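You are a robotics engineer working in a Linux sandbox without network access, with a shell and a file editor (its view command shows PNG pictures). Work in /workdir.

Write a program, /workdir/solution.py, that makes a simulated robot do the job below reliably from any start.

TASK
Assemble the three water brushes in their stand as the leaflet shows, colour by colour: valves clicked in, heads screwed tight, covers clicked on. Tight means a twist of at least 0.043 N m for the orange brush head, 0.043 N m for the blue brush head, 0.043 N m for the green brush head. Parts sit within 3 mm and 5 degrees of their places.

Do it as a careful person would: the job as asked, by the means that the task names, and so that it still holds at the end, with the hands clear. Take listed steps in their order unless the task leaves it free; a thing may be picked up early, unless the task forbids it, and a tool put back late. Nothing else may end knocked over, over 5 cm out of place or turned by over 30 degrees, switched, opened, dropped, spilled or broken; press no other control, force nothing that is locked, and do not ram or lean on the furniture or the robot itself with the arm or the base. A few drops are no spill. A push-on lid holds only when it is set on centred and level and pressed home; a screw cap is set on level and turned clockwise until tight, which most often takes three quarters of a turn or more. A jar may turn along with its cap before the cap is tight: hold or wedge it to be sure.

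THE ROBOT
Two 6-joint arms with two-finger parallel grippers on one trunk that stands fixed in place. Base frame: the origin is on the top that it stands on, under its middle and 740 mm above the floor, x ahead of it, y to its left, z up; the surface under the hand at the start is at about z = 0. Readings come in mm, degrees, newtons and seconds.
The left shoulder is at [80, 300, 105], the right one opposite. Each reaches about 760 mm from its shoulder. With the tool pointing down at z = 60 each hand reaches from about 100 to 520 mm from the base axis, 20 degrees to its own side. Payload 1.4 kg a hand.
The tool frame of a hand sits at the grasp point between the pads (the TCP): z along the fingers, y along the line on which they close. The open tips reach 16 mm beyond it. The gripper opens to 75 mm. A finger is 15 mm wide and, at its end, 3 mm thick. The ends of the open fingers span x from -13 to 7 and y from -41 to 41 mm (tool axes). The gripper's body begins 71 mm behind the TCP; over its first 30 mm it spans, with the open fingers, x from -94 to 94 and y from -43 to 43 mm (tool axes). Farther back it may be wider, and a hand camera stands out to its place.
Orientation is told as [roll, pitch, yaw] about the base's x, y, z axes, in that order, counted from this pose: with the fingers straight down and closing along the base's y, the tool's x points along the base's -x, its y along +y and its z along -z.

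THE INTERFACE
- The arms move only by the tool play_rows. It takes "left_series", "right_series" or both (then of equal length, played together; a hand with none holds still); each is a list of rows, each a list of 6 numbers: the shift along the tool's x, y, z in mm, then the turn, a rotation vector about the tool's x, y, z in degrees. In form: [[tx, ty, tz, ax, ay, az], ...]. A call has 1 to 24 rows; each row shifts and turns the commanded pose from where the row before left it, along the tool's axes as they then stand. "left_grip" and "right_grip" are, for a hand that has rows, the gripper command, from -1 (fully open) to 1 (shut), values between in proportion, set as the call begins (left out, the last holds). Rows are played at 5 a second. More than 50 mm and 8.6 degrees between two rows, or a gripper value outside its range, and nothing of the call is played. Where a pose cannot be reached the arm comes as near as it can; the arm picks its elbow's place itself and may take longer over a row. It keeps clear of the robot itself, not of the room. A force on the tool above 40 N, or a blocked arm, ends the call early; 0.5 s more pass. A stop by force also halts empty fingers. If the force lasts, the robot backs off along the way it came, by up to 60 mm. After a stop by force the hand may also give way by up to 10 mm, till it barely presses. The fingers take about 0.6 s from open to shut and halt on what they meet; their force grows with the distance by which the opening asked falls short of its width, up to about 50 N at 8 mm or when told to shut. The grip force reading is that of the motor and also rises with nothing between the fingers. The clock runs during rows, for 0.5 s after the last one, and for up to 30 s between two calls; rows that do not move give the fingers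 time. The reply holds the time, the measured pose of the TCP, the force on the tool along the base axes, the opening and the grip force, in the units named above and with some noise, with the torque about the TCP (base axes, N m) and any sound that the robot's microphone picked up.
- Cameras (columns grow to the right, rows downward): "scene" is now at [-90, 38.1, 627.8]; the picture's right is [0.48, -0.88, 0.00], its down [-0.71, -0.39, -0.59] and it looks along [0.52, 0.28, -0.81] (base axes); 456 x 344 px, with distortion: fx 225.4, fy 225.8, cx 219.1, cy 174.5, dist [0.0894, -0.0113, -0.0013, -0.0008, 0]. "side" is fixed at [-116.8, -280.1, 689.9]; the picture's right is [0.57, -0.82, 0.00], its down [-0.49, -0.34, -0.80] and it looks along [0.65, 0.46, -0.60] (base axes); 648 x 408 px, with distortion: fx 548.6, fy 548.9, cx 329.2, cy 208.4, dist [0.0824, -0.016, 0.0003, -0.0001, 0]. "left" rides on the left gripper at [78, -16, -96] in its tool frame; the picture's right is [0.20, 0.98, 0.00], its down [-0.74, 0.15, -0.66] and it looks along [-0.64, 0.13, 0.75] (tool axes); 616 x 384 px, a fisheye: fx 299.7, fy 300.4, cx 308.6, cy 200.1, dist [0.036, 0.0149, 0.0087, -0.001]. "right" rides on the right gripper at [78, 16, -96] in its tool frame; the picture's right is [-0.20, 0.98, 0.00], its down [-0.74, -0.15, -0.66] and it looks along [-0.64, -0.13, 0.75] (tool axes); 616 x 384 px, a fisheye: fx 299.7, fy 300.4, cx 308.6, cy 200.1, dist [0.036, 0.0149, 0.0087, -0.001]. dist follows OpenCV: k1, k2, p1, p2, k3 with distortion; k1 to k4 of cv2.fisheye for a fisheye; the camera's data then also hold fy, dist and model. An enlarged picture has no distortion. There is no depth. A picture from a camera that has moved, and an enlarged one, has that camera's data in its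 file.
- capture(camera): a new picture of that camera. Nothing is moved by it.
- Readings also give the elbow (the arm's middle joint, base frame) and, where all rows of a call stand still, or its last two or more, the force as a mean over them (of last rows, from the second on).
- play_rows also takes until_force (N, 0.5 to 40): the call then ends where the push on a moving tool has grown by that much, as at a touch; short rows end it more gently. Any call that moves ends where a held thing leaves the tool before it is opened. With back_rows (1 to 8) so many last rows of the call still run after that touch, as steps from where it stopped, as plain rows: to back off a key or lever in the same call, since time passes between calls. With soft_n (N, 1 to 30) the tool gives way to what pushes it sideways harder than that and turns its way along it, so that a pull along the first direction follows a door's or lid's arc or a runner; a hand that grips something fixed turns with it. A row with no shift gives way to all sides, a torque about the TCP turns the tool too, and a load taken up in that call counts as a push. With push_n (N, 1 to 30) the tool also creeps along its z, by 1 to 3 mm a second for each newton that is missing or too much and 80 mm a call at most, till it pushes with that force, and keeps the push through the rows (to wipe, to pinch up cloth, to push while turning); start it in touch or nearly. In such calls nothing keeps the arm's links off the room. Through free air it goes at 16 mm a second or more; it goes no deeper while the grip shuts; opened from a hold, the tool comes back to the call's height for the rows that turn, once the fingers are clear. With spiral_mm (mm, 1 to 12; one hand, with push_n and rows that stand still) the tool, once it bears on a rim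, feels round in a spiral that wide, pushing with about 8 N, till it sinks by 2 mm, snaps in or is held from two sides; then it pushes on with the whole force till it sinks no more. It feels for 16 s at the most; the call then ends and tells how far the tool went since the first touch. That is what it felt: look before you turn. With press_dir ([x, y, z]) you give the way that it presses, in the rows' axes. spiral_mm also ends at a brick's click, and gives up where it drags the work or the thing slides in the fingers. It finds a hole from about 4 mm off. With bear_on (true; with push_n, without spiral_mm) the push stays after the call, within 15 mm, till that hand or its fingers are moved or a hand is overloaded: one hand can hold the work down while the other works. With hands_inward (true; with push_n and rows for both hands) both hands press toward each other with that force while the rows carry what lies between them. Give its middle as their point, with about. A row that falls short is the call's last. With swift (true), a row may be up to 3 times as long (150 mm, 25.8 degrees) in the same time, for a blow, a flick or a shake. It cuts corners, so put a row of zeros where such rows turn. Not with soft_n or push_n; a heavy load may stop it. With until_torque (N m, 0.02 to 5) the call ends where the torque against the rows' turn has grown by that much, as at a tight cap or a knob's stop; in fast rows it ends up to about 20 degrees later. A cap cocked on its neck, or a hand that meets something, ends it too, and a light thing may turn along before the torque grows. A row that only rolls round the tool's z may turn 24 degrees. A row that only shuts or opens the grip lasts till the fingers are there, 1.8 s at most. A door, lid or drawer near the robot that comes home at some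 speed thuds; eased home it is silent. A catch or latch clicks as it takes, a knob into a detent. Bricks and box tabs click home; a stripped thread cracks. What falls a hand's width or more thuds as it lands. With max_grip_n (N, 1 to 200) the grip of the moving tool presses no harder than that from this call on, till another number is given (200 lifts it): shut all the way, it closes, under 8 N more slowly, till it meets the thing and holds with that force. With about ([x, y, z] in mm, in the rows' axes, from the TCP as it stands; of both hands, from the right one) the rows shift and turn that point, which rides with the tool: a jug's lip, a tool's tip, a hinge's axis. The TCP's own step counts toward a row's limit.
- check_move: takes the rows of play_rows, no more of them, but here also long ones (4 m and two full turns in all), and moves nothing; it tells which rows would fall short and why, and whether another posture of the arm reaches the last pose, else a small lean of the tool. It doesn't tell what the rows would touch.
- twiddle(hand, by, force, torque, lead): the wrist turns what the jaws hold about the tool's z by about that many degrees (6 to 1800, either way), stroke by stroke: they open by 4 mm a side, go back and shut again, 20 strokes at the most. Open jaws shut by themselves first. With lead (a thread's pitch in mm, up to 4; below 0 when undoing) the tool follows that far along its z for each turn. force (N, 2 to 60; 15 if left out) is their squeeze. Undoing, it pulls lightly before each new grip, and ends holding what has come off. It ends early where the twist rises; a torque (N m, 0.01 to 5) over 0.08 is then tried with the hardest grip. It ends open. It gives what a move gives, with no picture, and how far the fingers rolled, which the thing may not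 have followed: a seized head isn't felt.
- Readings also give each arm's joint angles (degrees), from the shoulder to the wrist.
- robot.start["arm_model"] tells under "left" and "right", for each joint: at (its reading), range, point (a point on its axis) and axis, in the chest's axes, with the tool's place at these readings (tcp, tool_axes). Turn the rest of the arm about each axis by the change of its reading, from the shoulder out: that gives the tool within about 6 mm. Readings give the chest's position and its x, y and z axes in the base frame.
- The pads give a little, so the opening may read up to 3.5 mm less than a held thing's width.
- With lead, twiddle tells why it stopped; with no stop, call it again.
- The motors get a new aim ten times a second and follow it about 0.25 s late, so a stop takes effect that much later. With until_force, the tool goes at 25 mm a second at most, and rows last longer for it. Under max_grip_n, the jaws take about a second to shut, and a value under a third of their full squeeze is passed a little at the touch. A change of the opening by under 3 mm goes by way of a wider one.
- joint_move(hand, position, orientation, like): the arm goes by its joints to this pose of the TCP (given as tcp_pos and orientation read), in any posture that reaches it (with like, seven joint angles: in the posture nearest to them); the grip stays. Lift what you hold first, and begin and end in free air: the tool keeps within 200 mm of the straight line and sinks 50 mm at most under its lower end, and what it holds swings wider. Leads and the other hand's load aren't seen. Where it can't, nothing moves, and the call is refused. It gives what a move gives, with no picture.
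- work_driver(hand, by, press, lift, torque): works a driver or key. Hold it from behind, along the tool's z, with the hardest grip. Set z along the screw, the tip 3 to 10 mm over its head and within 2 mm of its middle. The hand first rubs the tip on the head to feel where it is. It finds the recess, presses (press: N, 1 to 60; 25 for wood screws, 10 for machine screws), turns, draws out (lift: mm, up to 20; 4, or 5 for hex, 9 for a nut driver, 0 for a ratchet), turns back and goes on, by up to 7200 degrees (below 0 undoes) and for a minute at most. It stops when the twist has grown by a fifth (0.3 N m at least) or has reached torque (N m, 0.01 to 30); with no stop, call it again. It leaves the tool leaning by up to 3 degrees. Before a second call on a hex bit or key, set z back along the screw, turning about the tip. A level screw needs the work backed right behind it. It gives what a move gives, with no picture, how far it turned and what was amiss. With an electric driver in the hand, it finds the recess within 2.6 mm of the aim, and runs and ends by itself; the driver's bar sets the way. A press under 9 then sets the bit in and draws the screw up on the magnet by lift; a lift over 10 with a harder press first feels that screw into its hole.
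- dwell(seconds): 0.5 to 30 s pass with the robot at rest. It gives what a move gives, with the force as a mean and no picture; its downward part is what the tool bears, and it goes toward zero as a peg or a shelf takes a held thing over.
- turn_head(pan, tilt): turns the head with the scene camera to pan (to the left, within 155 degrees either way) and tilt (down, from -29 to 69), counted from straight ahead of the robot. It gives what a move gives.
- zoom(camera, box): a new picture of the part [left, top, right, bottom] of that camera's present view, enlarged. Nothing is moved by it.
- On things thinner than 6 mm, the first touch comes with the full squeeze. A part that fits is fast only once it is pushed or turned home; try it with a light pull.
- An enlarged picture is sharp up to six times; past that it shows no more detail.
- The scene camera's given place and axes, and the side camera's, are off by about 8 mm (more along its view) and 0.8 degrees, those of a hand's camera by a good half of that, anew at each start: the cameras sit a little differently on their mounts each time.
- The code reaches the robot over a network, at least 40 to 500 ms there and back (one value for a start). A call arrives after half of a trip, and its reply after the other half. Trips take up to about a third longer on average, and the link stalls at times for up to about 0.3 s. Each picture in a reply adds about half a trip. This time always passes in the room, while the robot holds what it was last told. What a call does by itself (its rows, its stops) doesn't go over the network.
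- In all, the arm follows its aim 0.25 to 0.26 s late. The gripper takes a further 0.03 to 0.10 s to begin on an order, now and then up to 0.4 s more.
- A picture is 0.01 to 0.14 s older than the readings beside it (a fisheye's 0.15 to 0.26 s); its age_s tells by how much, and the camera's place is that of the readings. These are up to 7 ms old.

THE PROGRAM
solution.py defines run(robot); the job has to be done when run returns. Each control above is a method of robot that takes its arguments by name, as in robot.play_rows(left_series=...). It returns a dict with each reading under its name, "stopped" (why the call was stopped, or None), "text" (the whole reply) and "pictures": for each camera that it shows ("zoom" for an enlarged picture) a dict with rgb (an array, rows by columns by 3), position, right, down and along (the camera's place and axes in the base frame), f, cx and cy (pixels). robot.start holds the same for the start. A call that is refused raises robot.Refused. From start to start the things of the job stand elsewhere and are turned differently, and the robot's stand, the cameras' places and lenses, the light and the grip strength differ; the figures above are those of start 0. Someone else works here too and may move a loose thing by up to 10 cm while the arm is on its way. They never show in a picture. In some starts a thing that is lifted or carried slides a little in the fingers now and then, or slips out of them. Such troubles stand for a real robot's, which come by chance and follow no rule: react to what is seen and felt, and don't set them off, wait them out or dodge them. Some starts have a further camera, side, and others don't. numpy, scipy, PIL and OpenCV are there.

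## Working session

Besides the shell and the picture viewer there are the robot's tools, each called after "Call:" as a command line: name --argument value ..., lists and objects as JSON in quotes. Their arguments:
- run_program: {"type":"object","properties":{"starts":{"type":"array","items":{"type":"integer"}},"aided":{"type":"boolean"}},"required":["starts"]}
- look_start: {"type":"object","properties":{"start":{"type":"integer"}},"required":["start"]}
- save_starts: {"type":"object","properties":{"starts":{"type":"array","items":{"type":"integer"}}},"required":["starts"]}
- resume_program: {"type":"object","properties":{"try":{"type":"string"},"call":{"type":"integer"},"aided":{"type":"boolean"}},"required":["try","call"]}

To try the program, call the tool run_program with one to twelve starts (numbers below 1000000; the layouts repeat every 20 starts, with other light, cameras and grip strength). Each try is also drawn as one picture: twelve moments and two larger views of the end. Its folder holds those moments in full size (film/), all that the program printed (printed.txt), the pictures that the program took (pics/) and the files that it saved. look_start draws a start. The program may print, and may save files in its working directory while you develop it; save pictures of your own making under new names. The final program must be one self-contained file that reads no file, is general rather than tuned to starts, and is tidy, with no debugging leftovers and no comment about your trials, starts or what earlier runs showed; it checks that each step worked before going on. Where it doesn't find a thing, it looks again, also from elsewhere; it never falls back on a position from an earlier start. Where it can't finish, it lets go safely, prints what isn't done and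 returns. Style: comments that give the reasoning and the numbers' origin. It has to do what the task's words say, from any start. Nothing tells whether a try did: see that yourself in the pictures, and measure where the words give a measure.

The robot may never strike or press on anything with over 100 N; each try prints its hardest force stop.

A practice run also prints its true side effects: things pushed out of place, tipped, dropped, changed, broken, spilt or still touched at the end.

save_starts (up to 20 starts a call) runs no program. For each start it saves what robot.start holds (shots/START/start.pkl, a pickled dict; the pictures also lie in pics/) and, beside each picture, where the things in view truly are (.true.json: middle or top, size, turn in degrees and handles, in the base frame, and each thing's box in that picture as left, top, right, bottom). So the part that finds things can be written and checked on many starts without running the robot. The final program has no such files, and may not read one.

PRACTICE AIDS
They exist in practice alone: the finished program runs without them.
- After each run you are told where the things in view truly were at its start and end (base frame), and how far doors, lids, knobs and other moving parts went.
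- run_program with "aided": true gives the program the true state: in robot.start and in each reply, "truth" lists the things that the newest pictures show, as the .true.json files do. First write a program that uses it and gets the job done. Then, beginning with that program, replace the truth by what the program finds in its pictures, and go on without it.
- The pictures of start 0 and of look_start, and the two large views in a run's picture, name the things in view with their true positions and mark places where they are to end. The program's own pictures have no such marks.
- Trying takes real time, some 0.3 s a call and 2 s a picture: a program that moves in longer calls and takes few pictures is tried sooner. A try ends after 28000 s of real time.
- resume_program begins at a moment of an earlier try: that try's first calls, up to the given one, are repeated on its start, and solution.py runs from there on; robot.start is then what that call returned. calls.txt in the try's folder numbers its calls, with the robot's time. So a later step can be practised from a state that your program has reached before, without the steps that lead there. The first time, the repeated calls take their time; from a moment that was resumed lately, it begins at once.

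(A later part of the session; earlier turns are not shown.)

View /workdir/v/a.png

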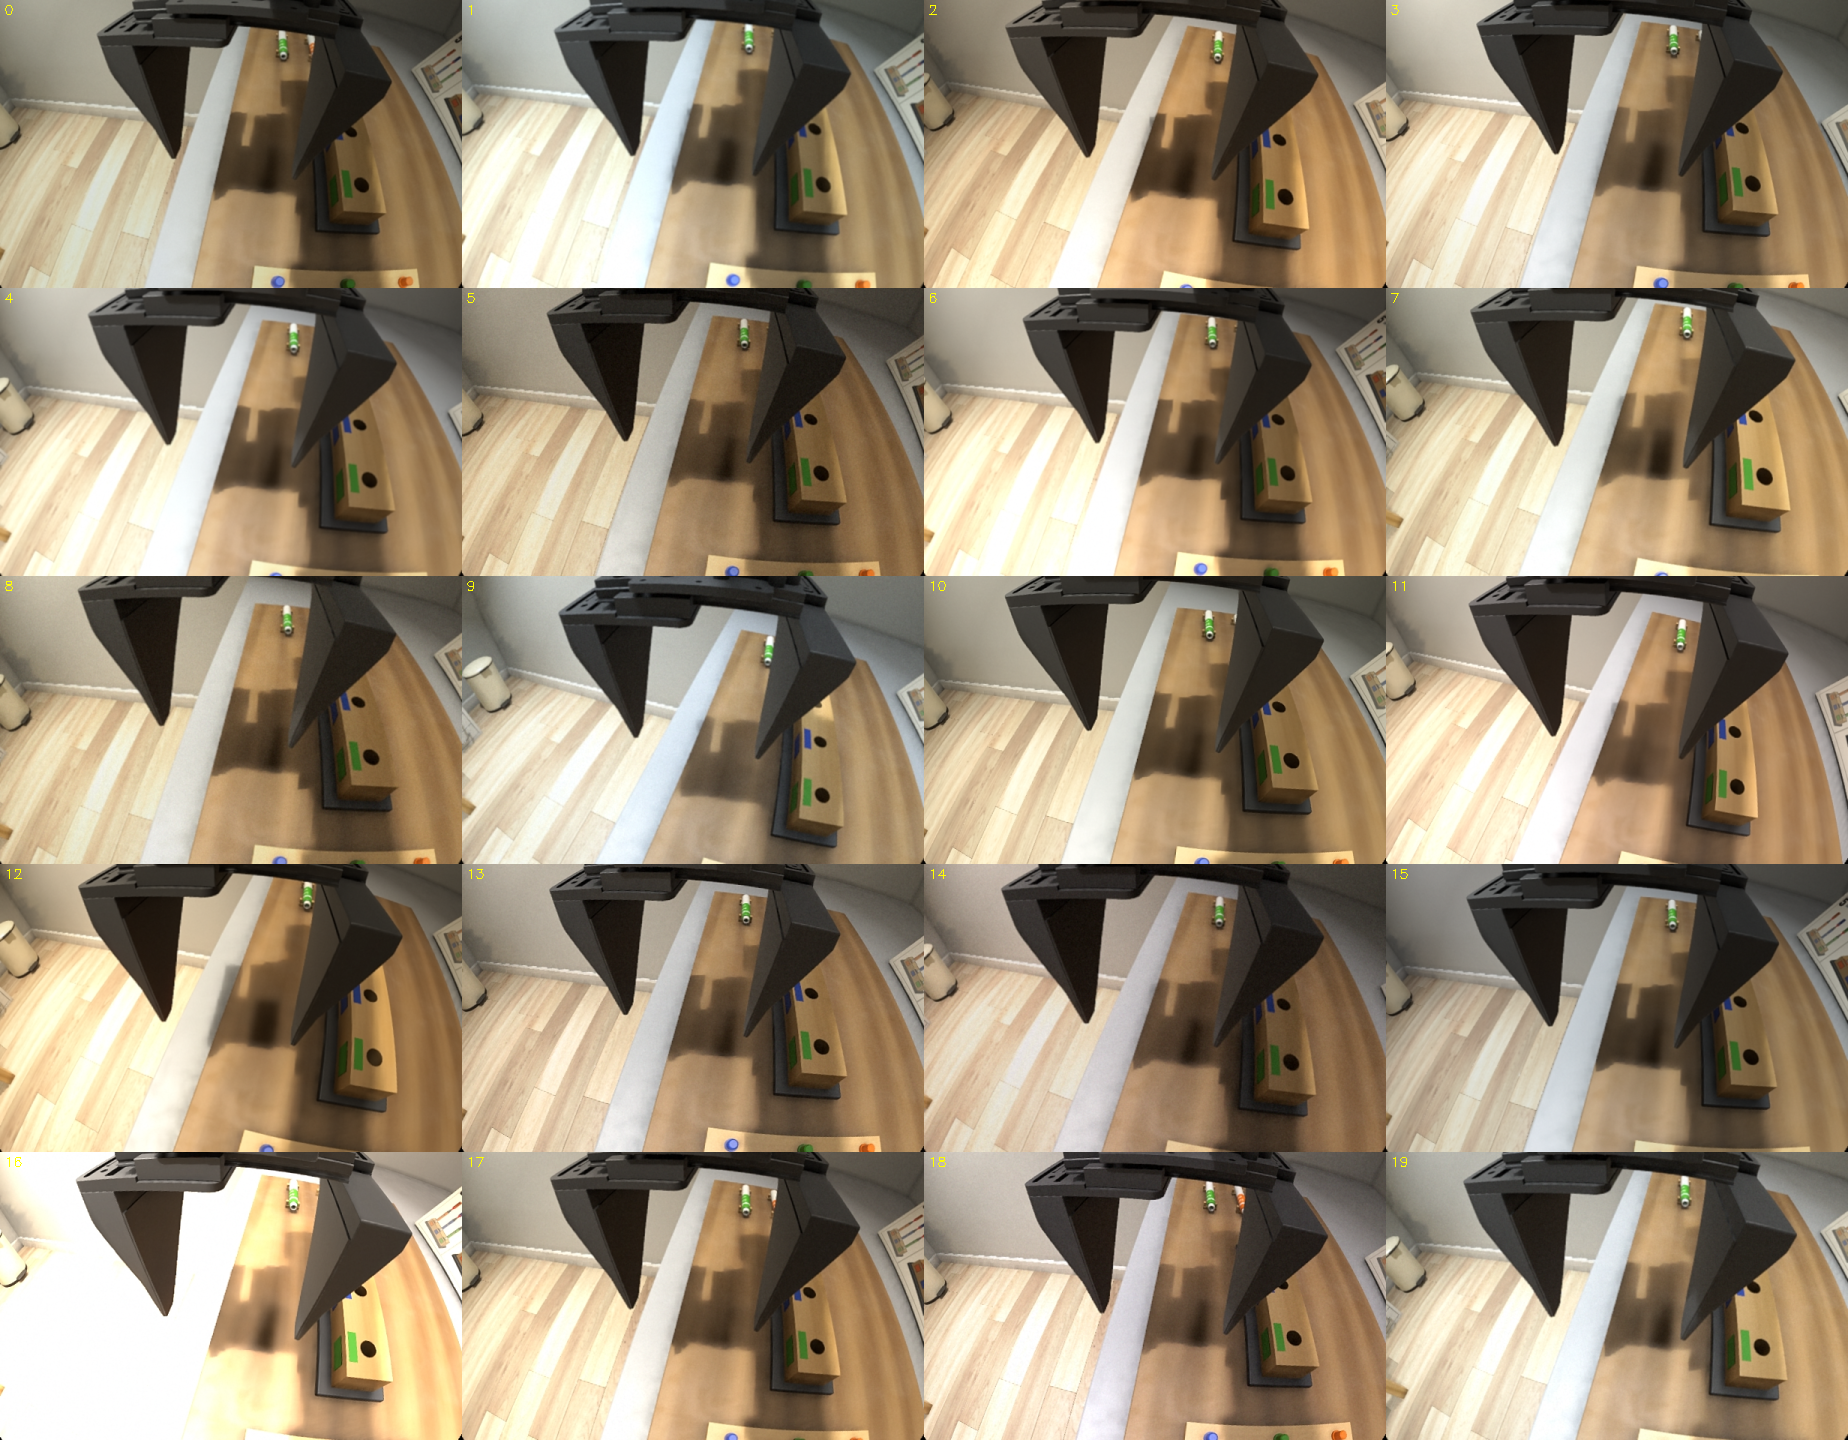

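```bash
cd /workdir; python3 mont.py 8; python3 mont.py 7 "[1,4,6,9,11,15,17,18,20]" 3 "(560,560)"
```

```text
0 left  (384, 616, 3) 299.7
1 left (270, 250, 25) (616, 616, 3) 1428.8
2 left (270, 250, 55) (616, 616, 3) 1474.6
3 left  (384, 616, 3) 299.7
4 left (205, 250, 33) (616, 616, 3) 1440.7
5 left  (384, 616, 3) 299.7
6 left (335, 250, 28) (616, 616, 3) 1459.0
7 left  (384, 616, 3) 299.7
8 left (485, 200, 35) (616, 616, 3) 1451.3
9 left (425, 200, 35) (616, 616, 3) 1125.5
10 left (545, 200, 35) (616, 616, 3) 1424.4
11 left  (384, 616, 3) 299.7
12 left (675, 249, 22) (616, 616, 3) 1445.3
13 left (720, 249, 22) (616, 616, 3) 1449.8
14 left  (384, 616, 3) 299.7
15 left (675, 249, 22) (616, 616, 3) 1299.5
```

View /workdir/v/a.png

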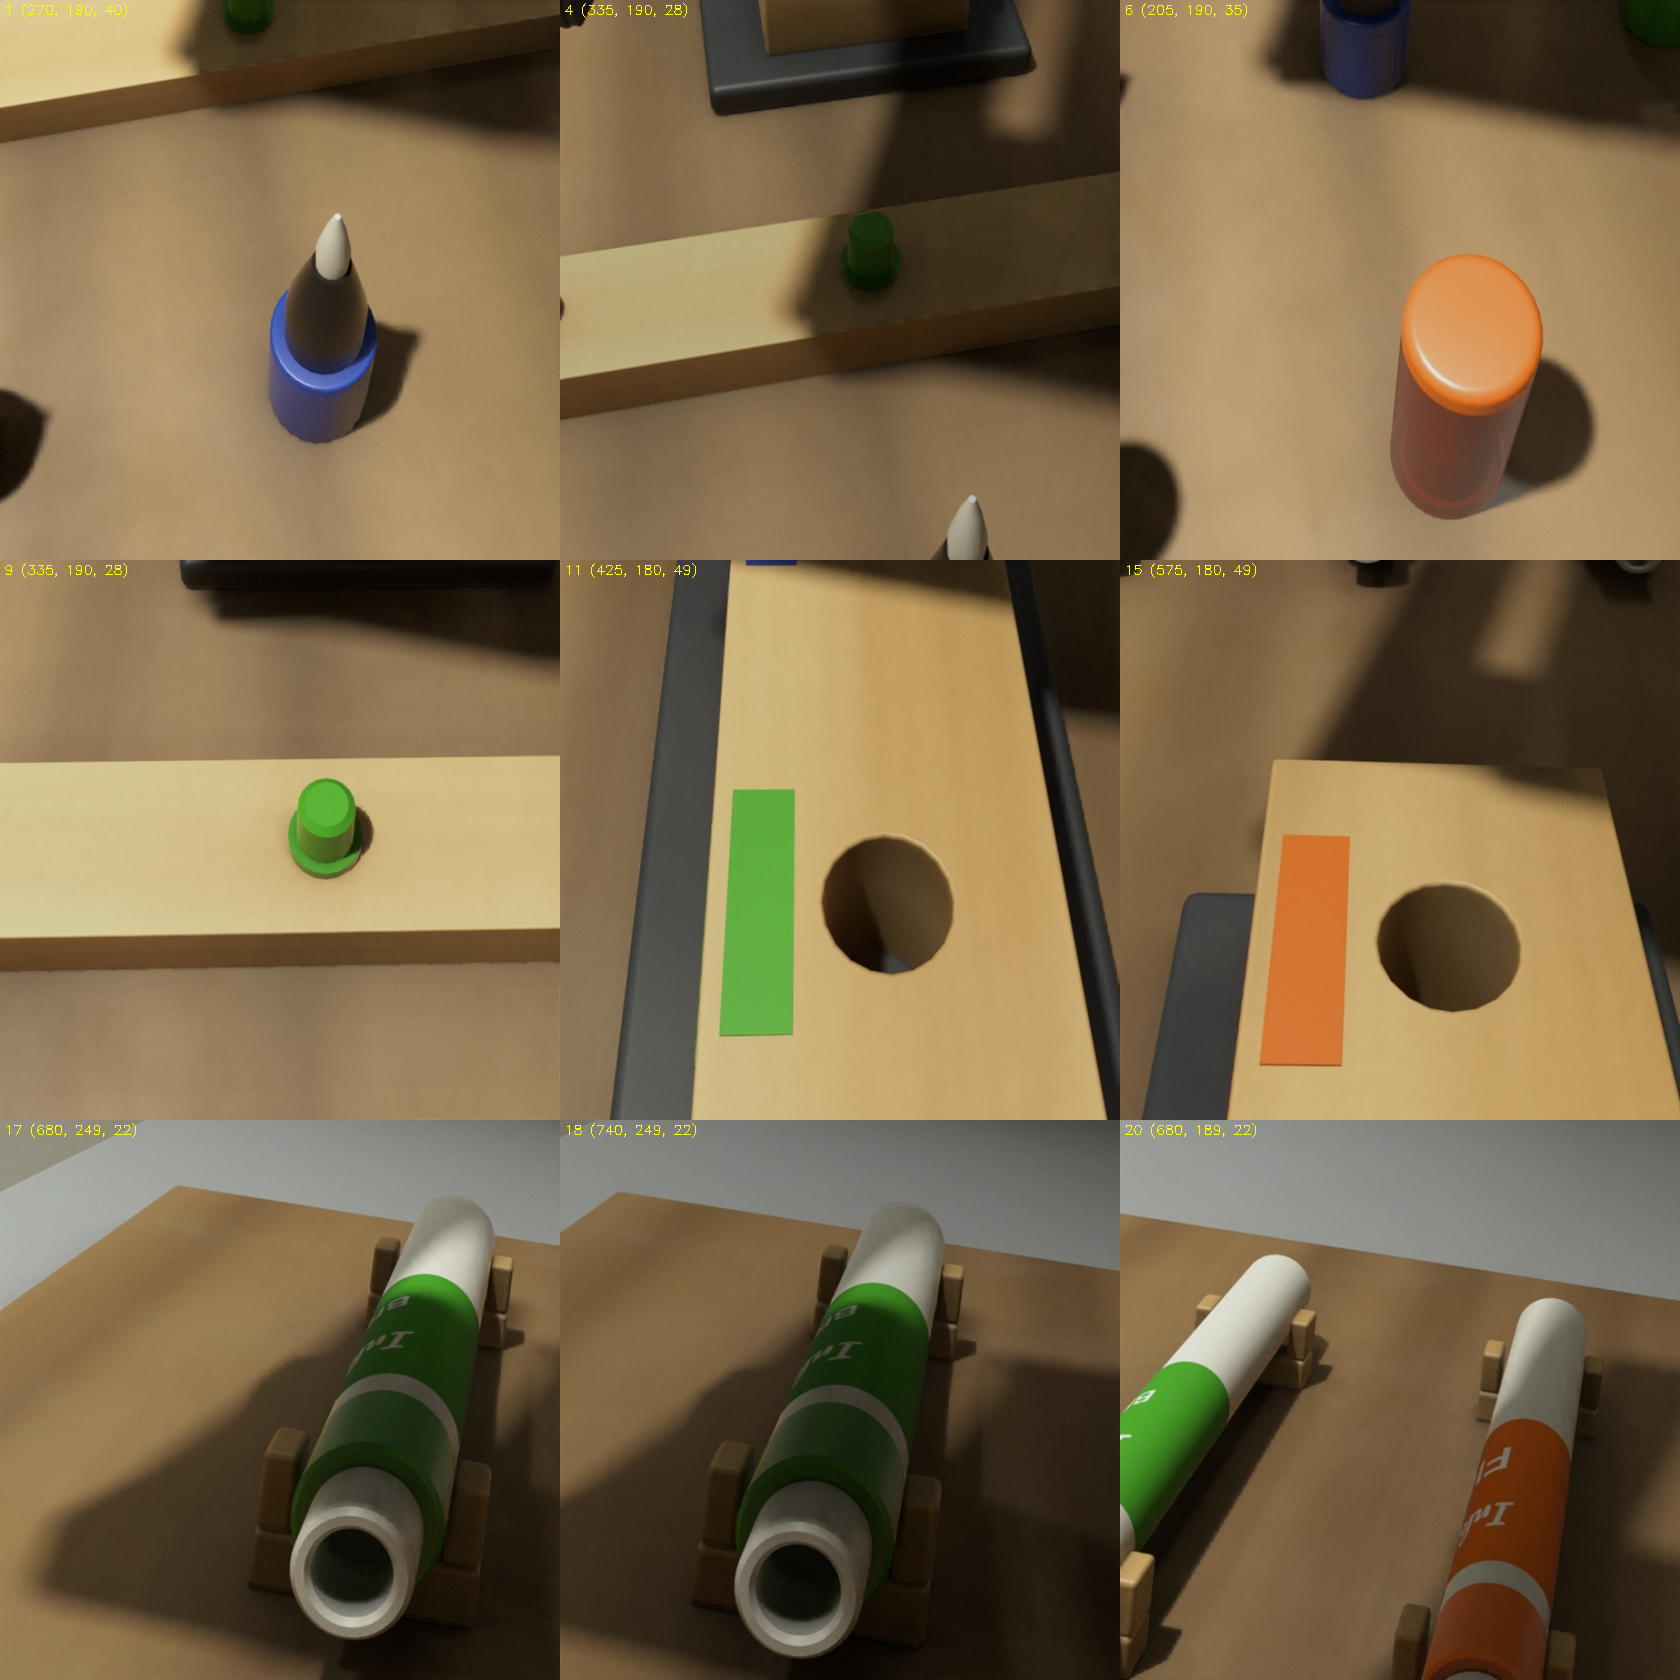

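```bash
cd /workdir; python3 mont.py 8 "[1,2,4,6,9,11,12,13,15]" 3 "(560,560)"
```

```text
(no output)
```

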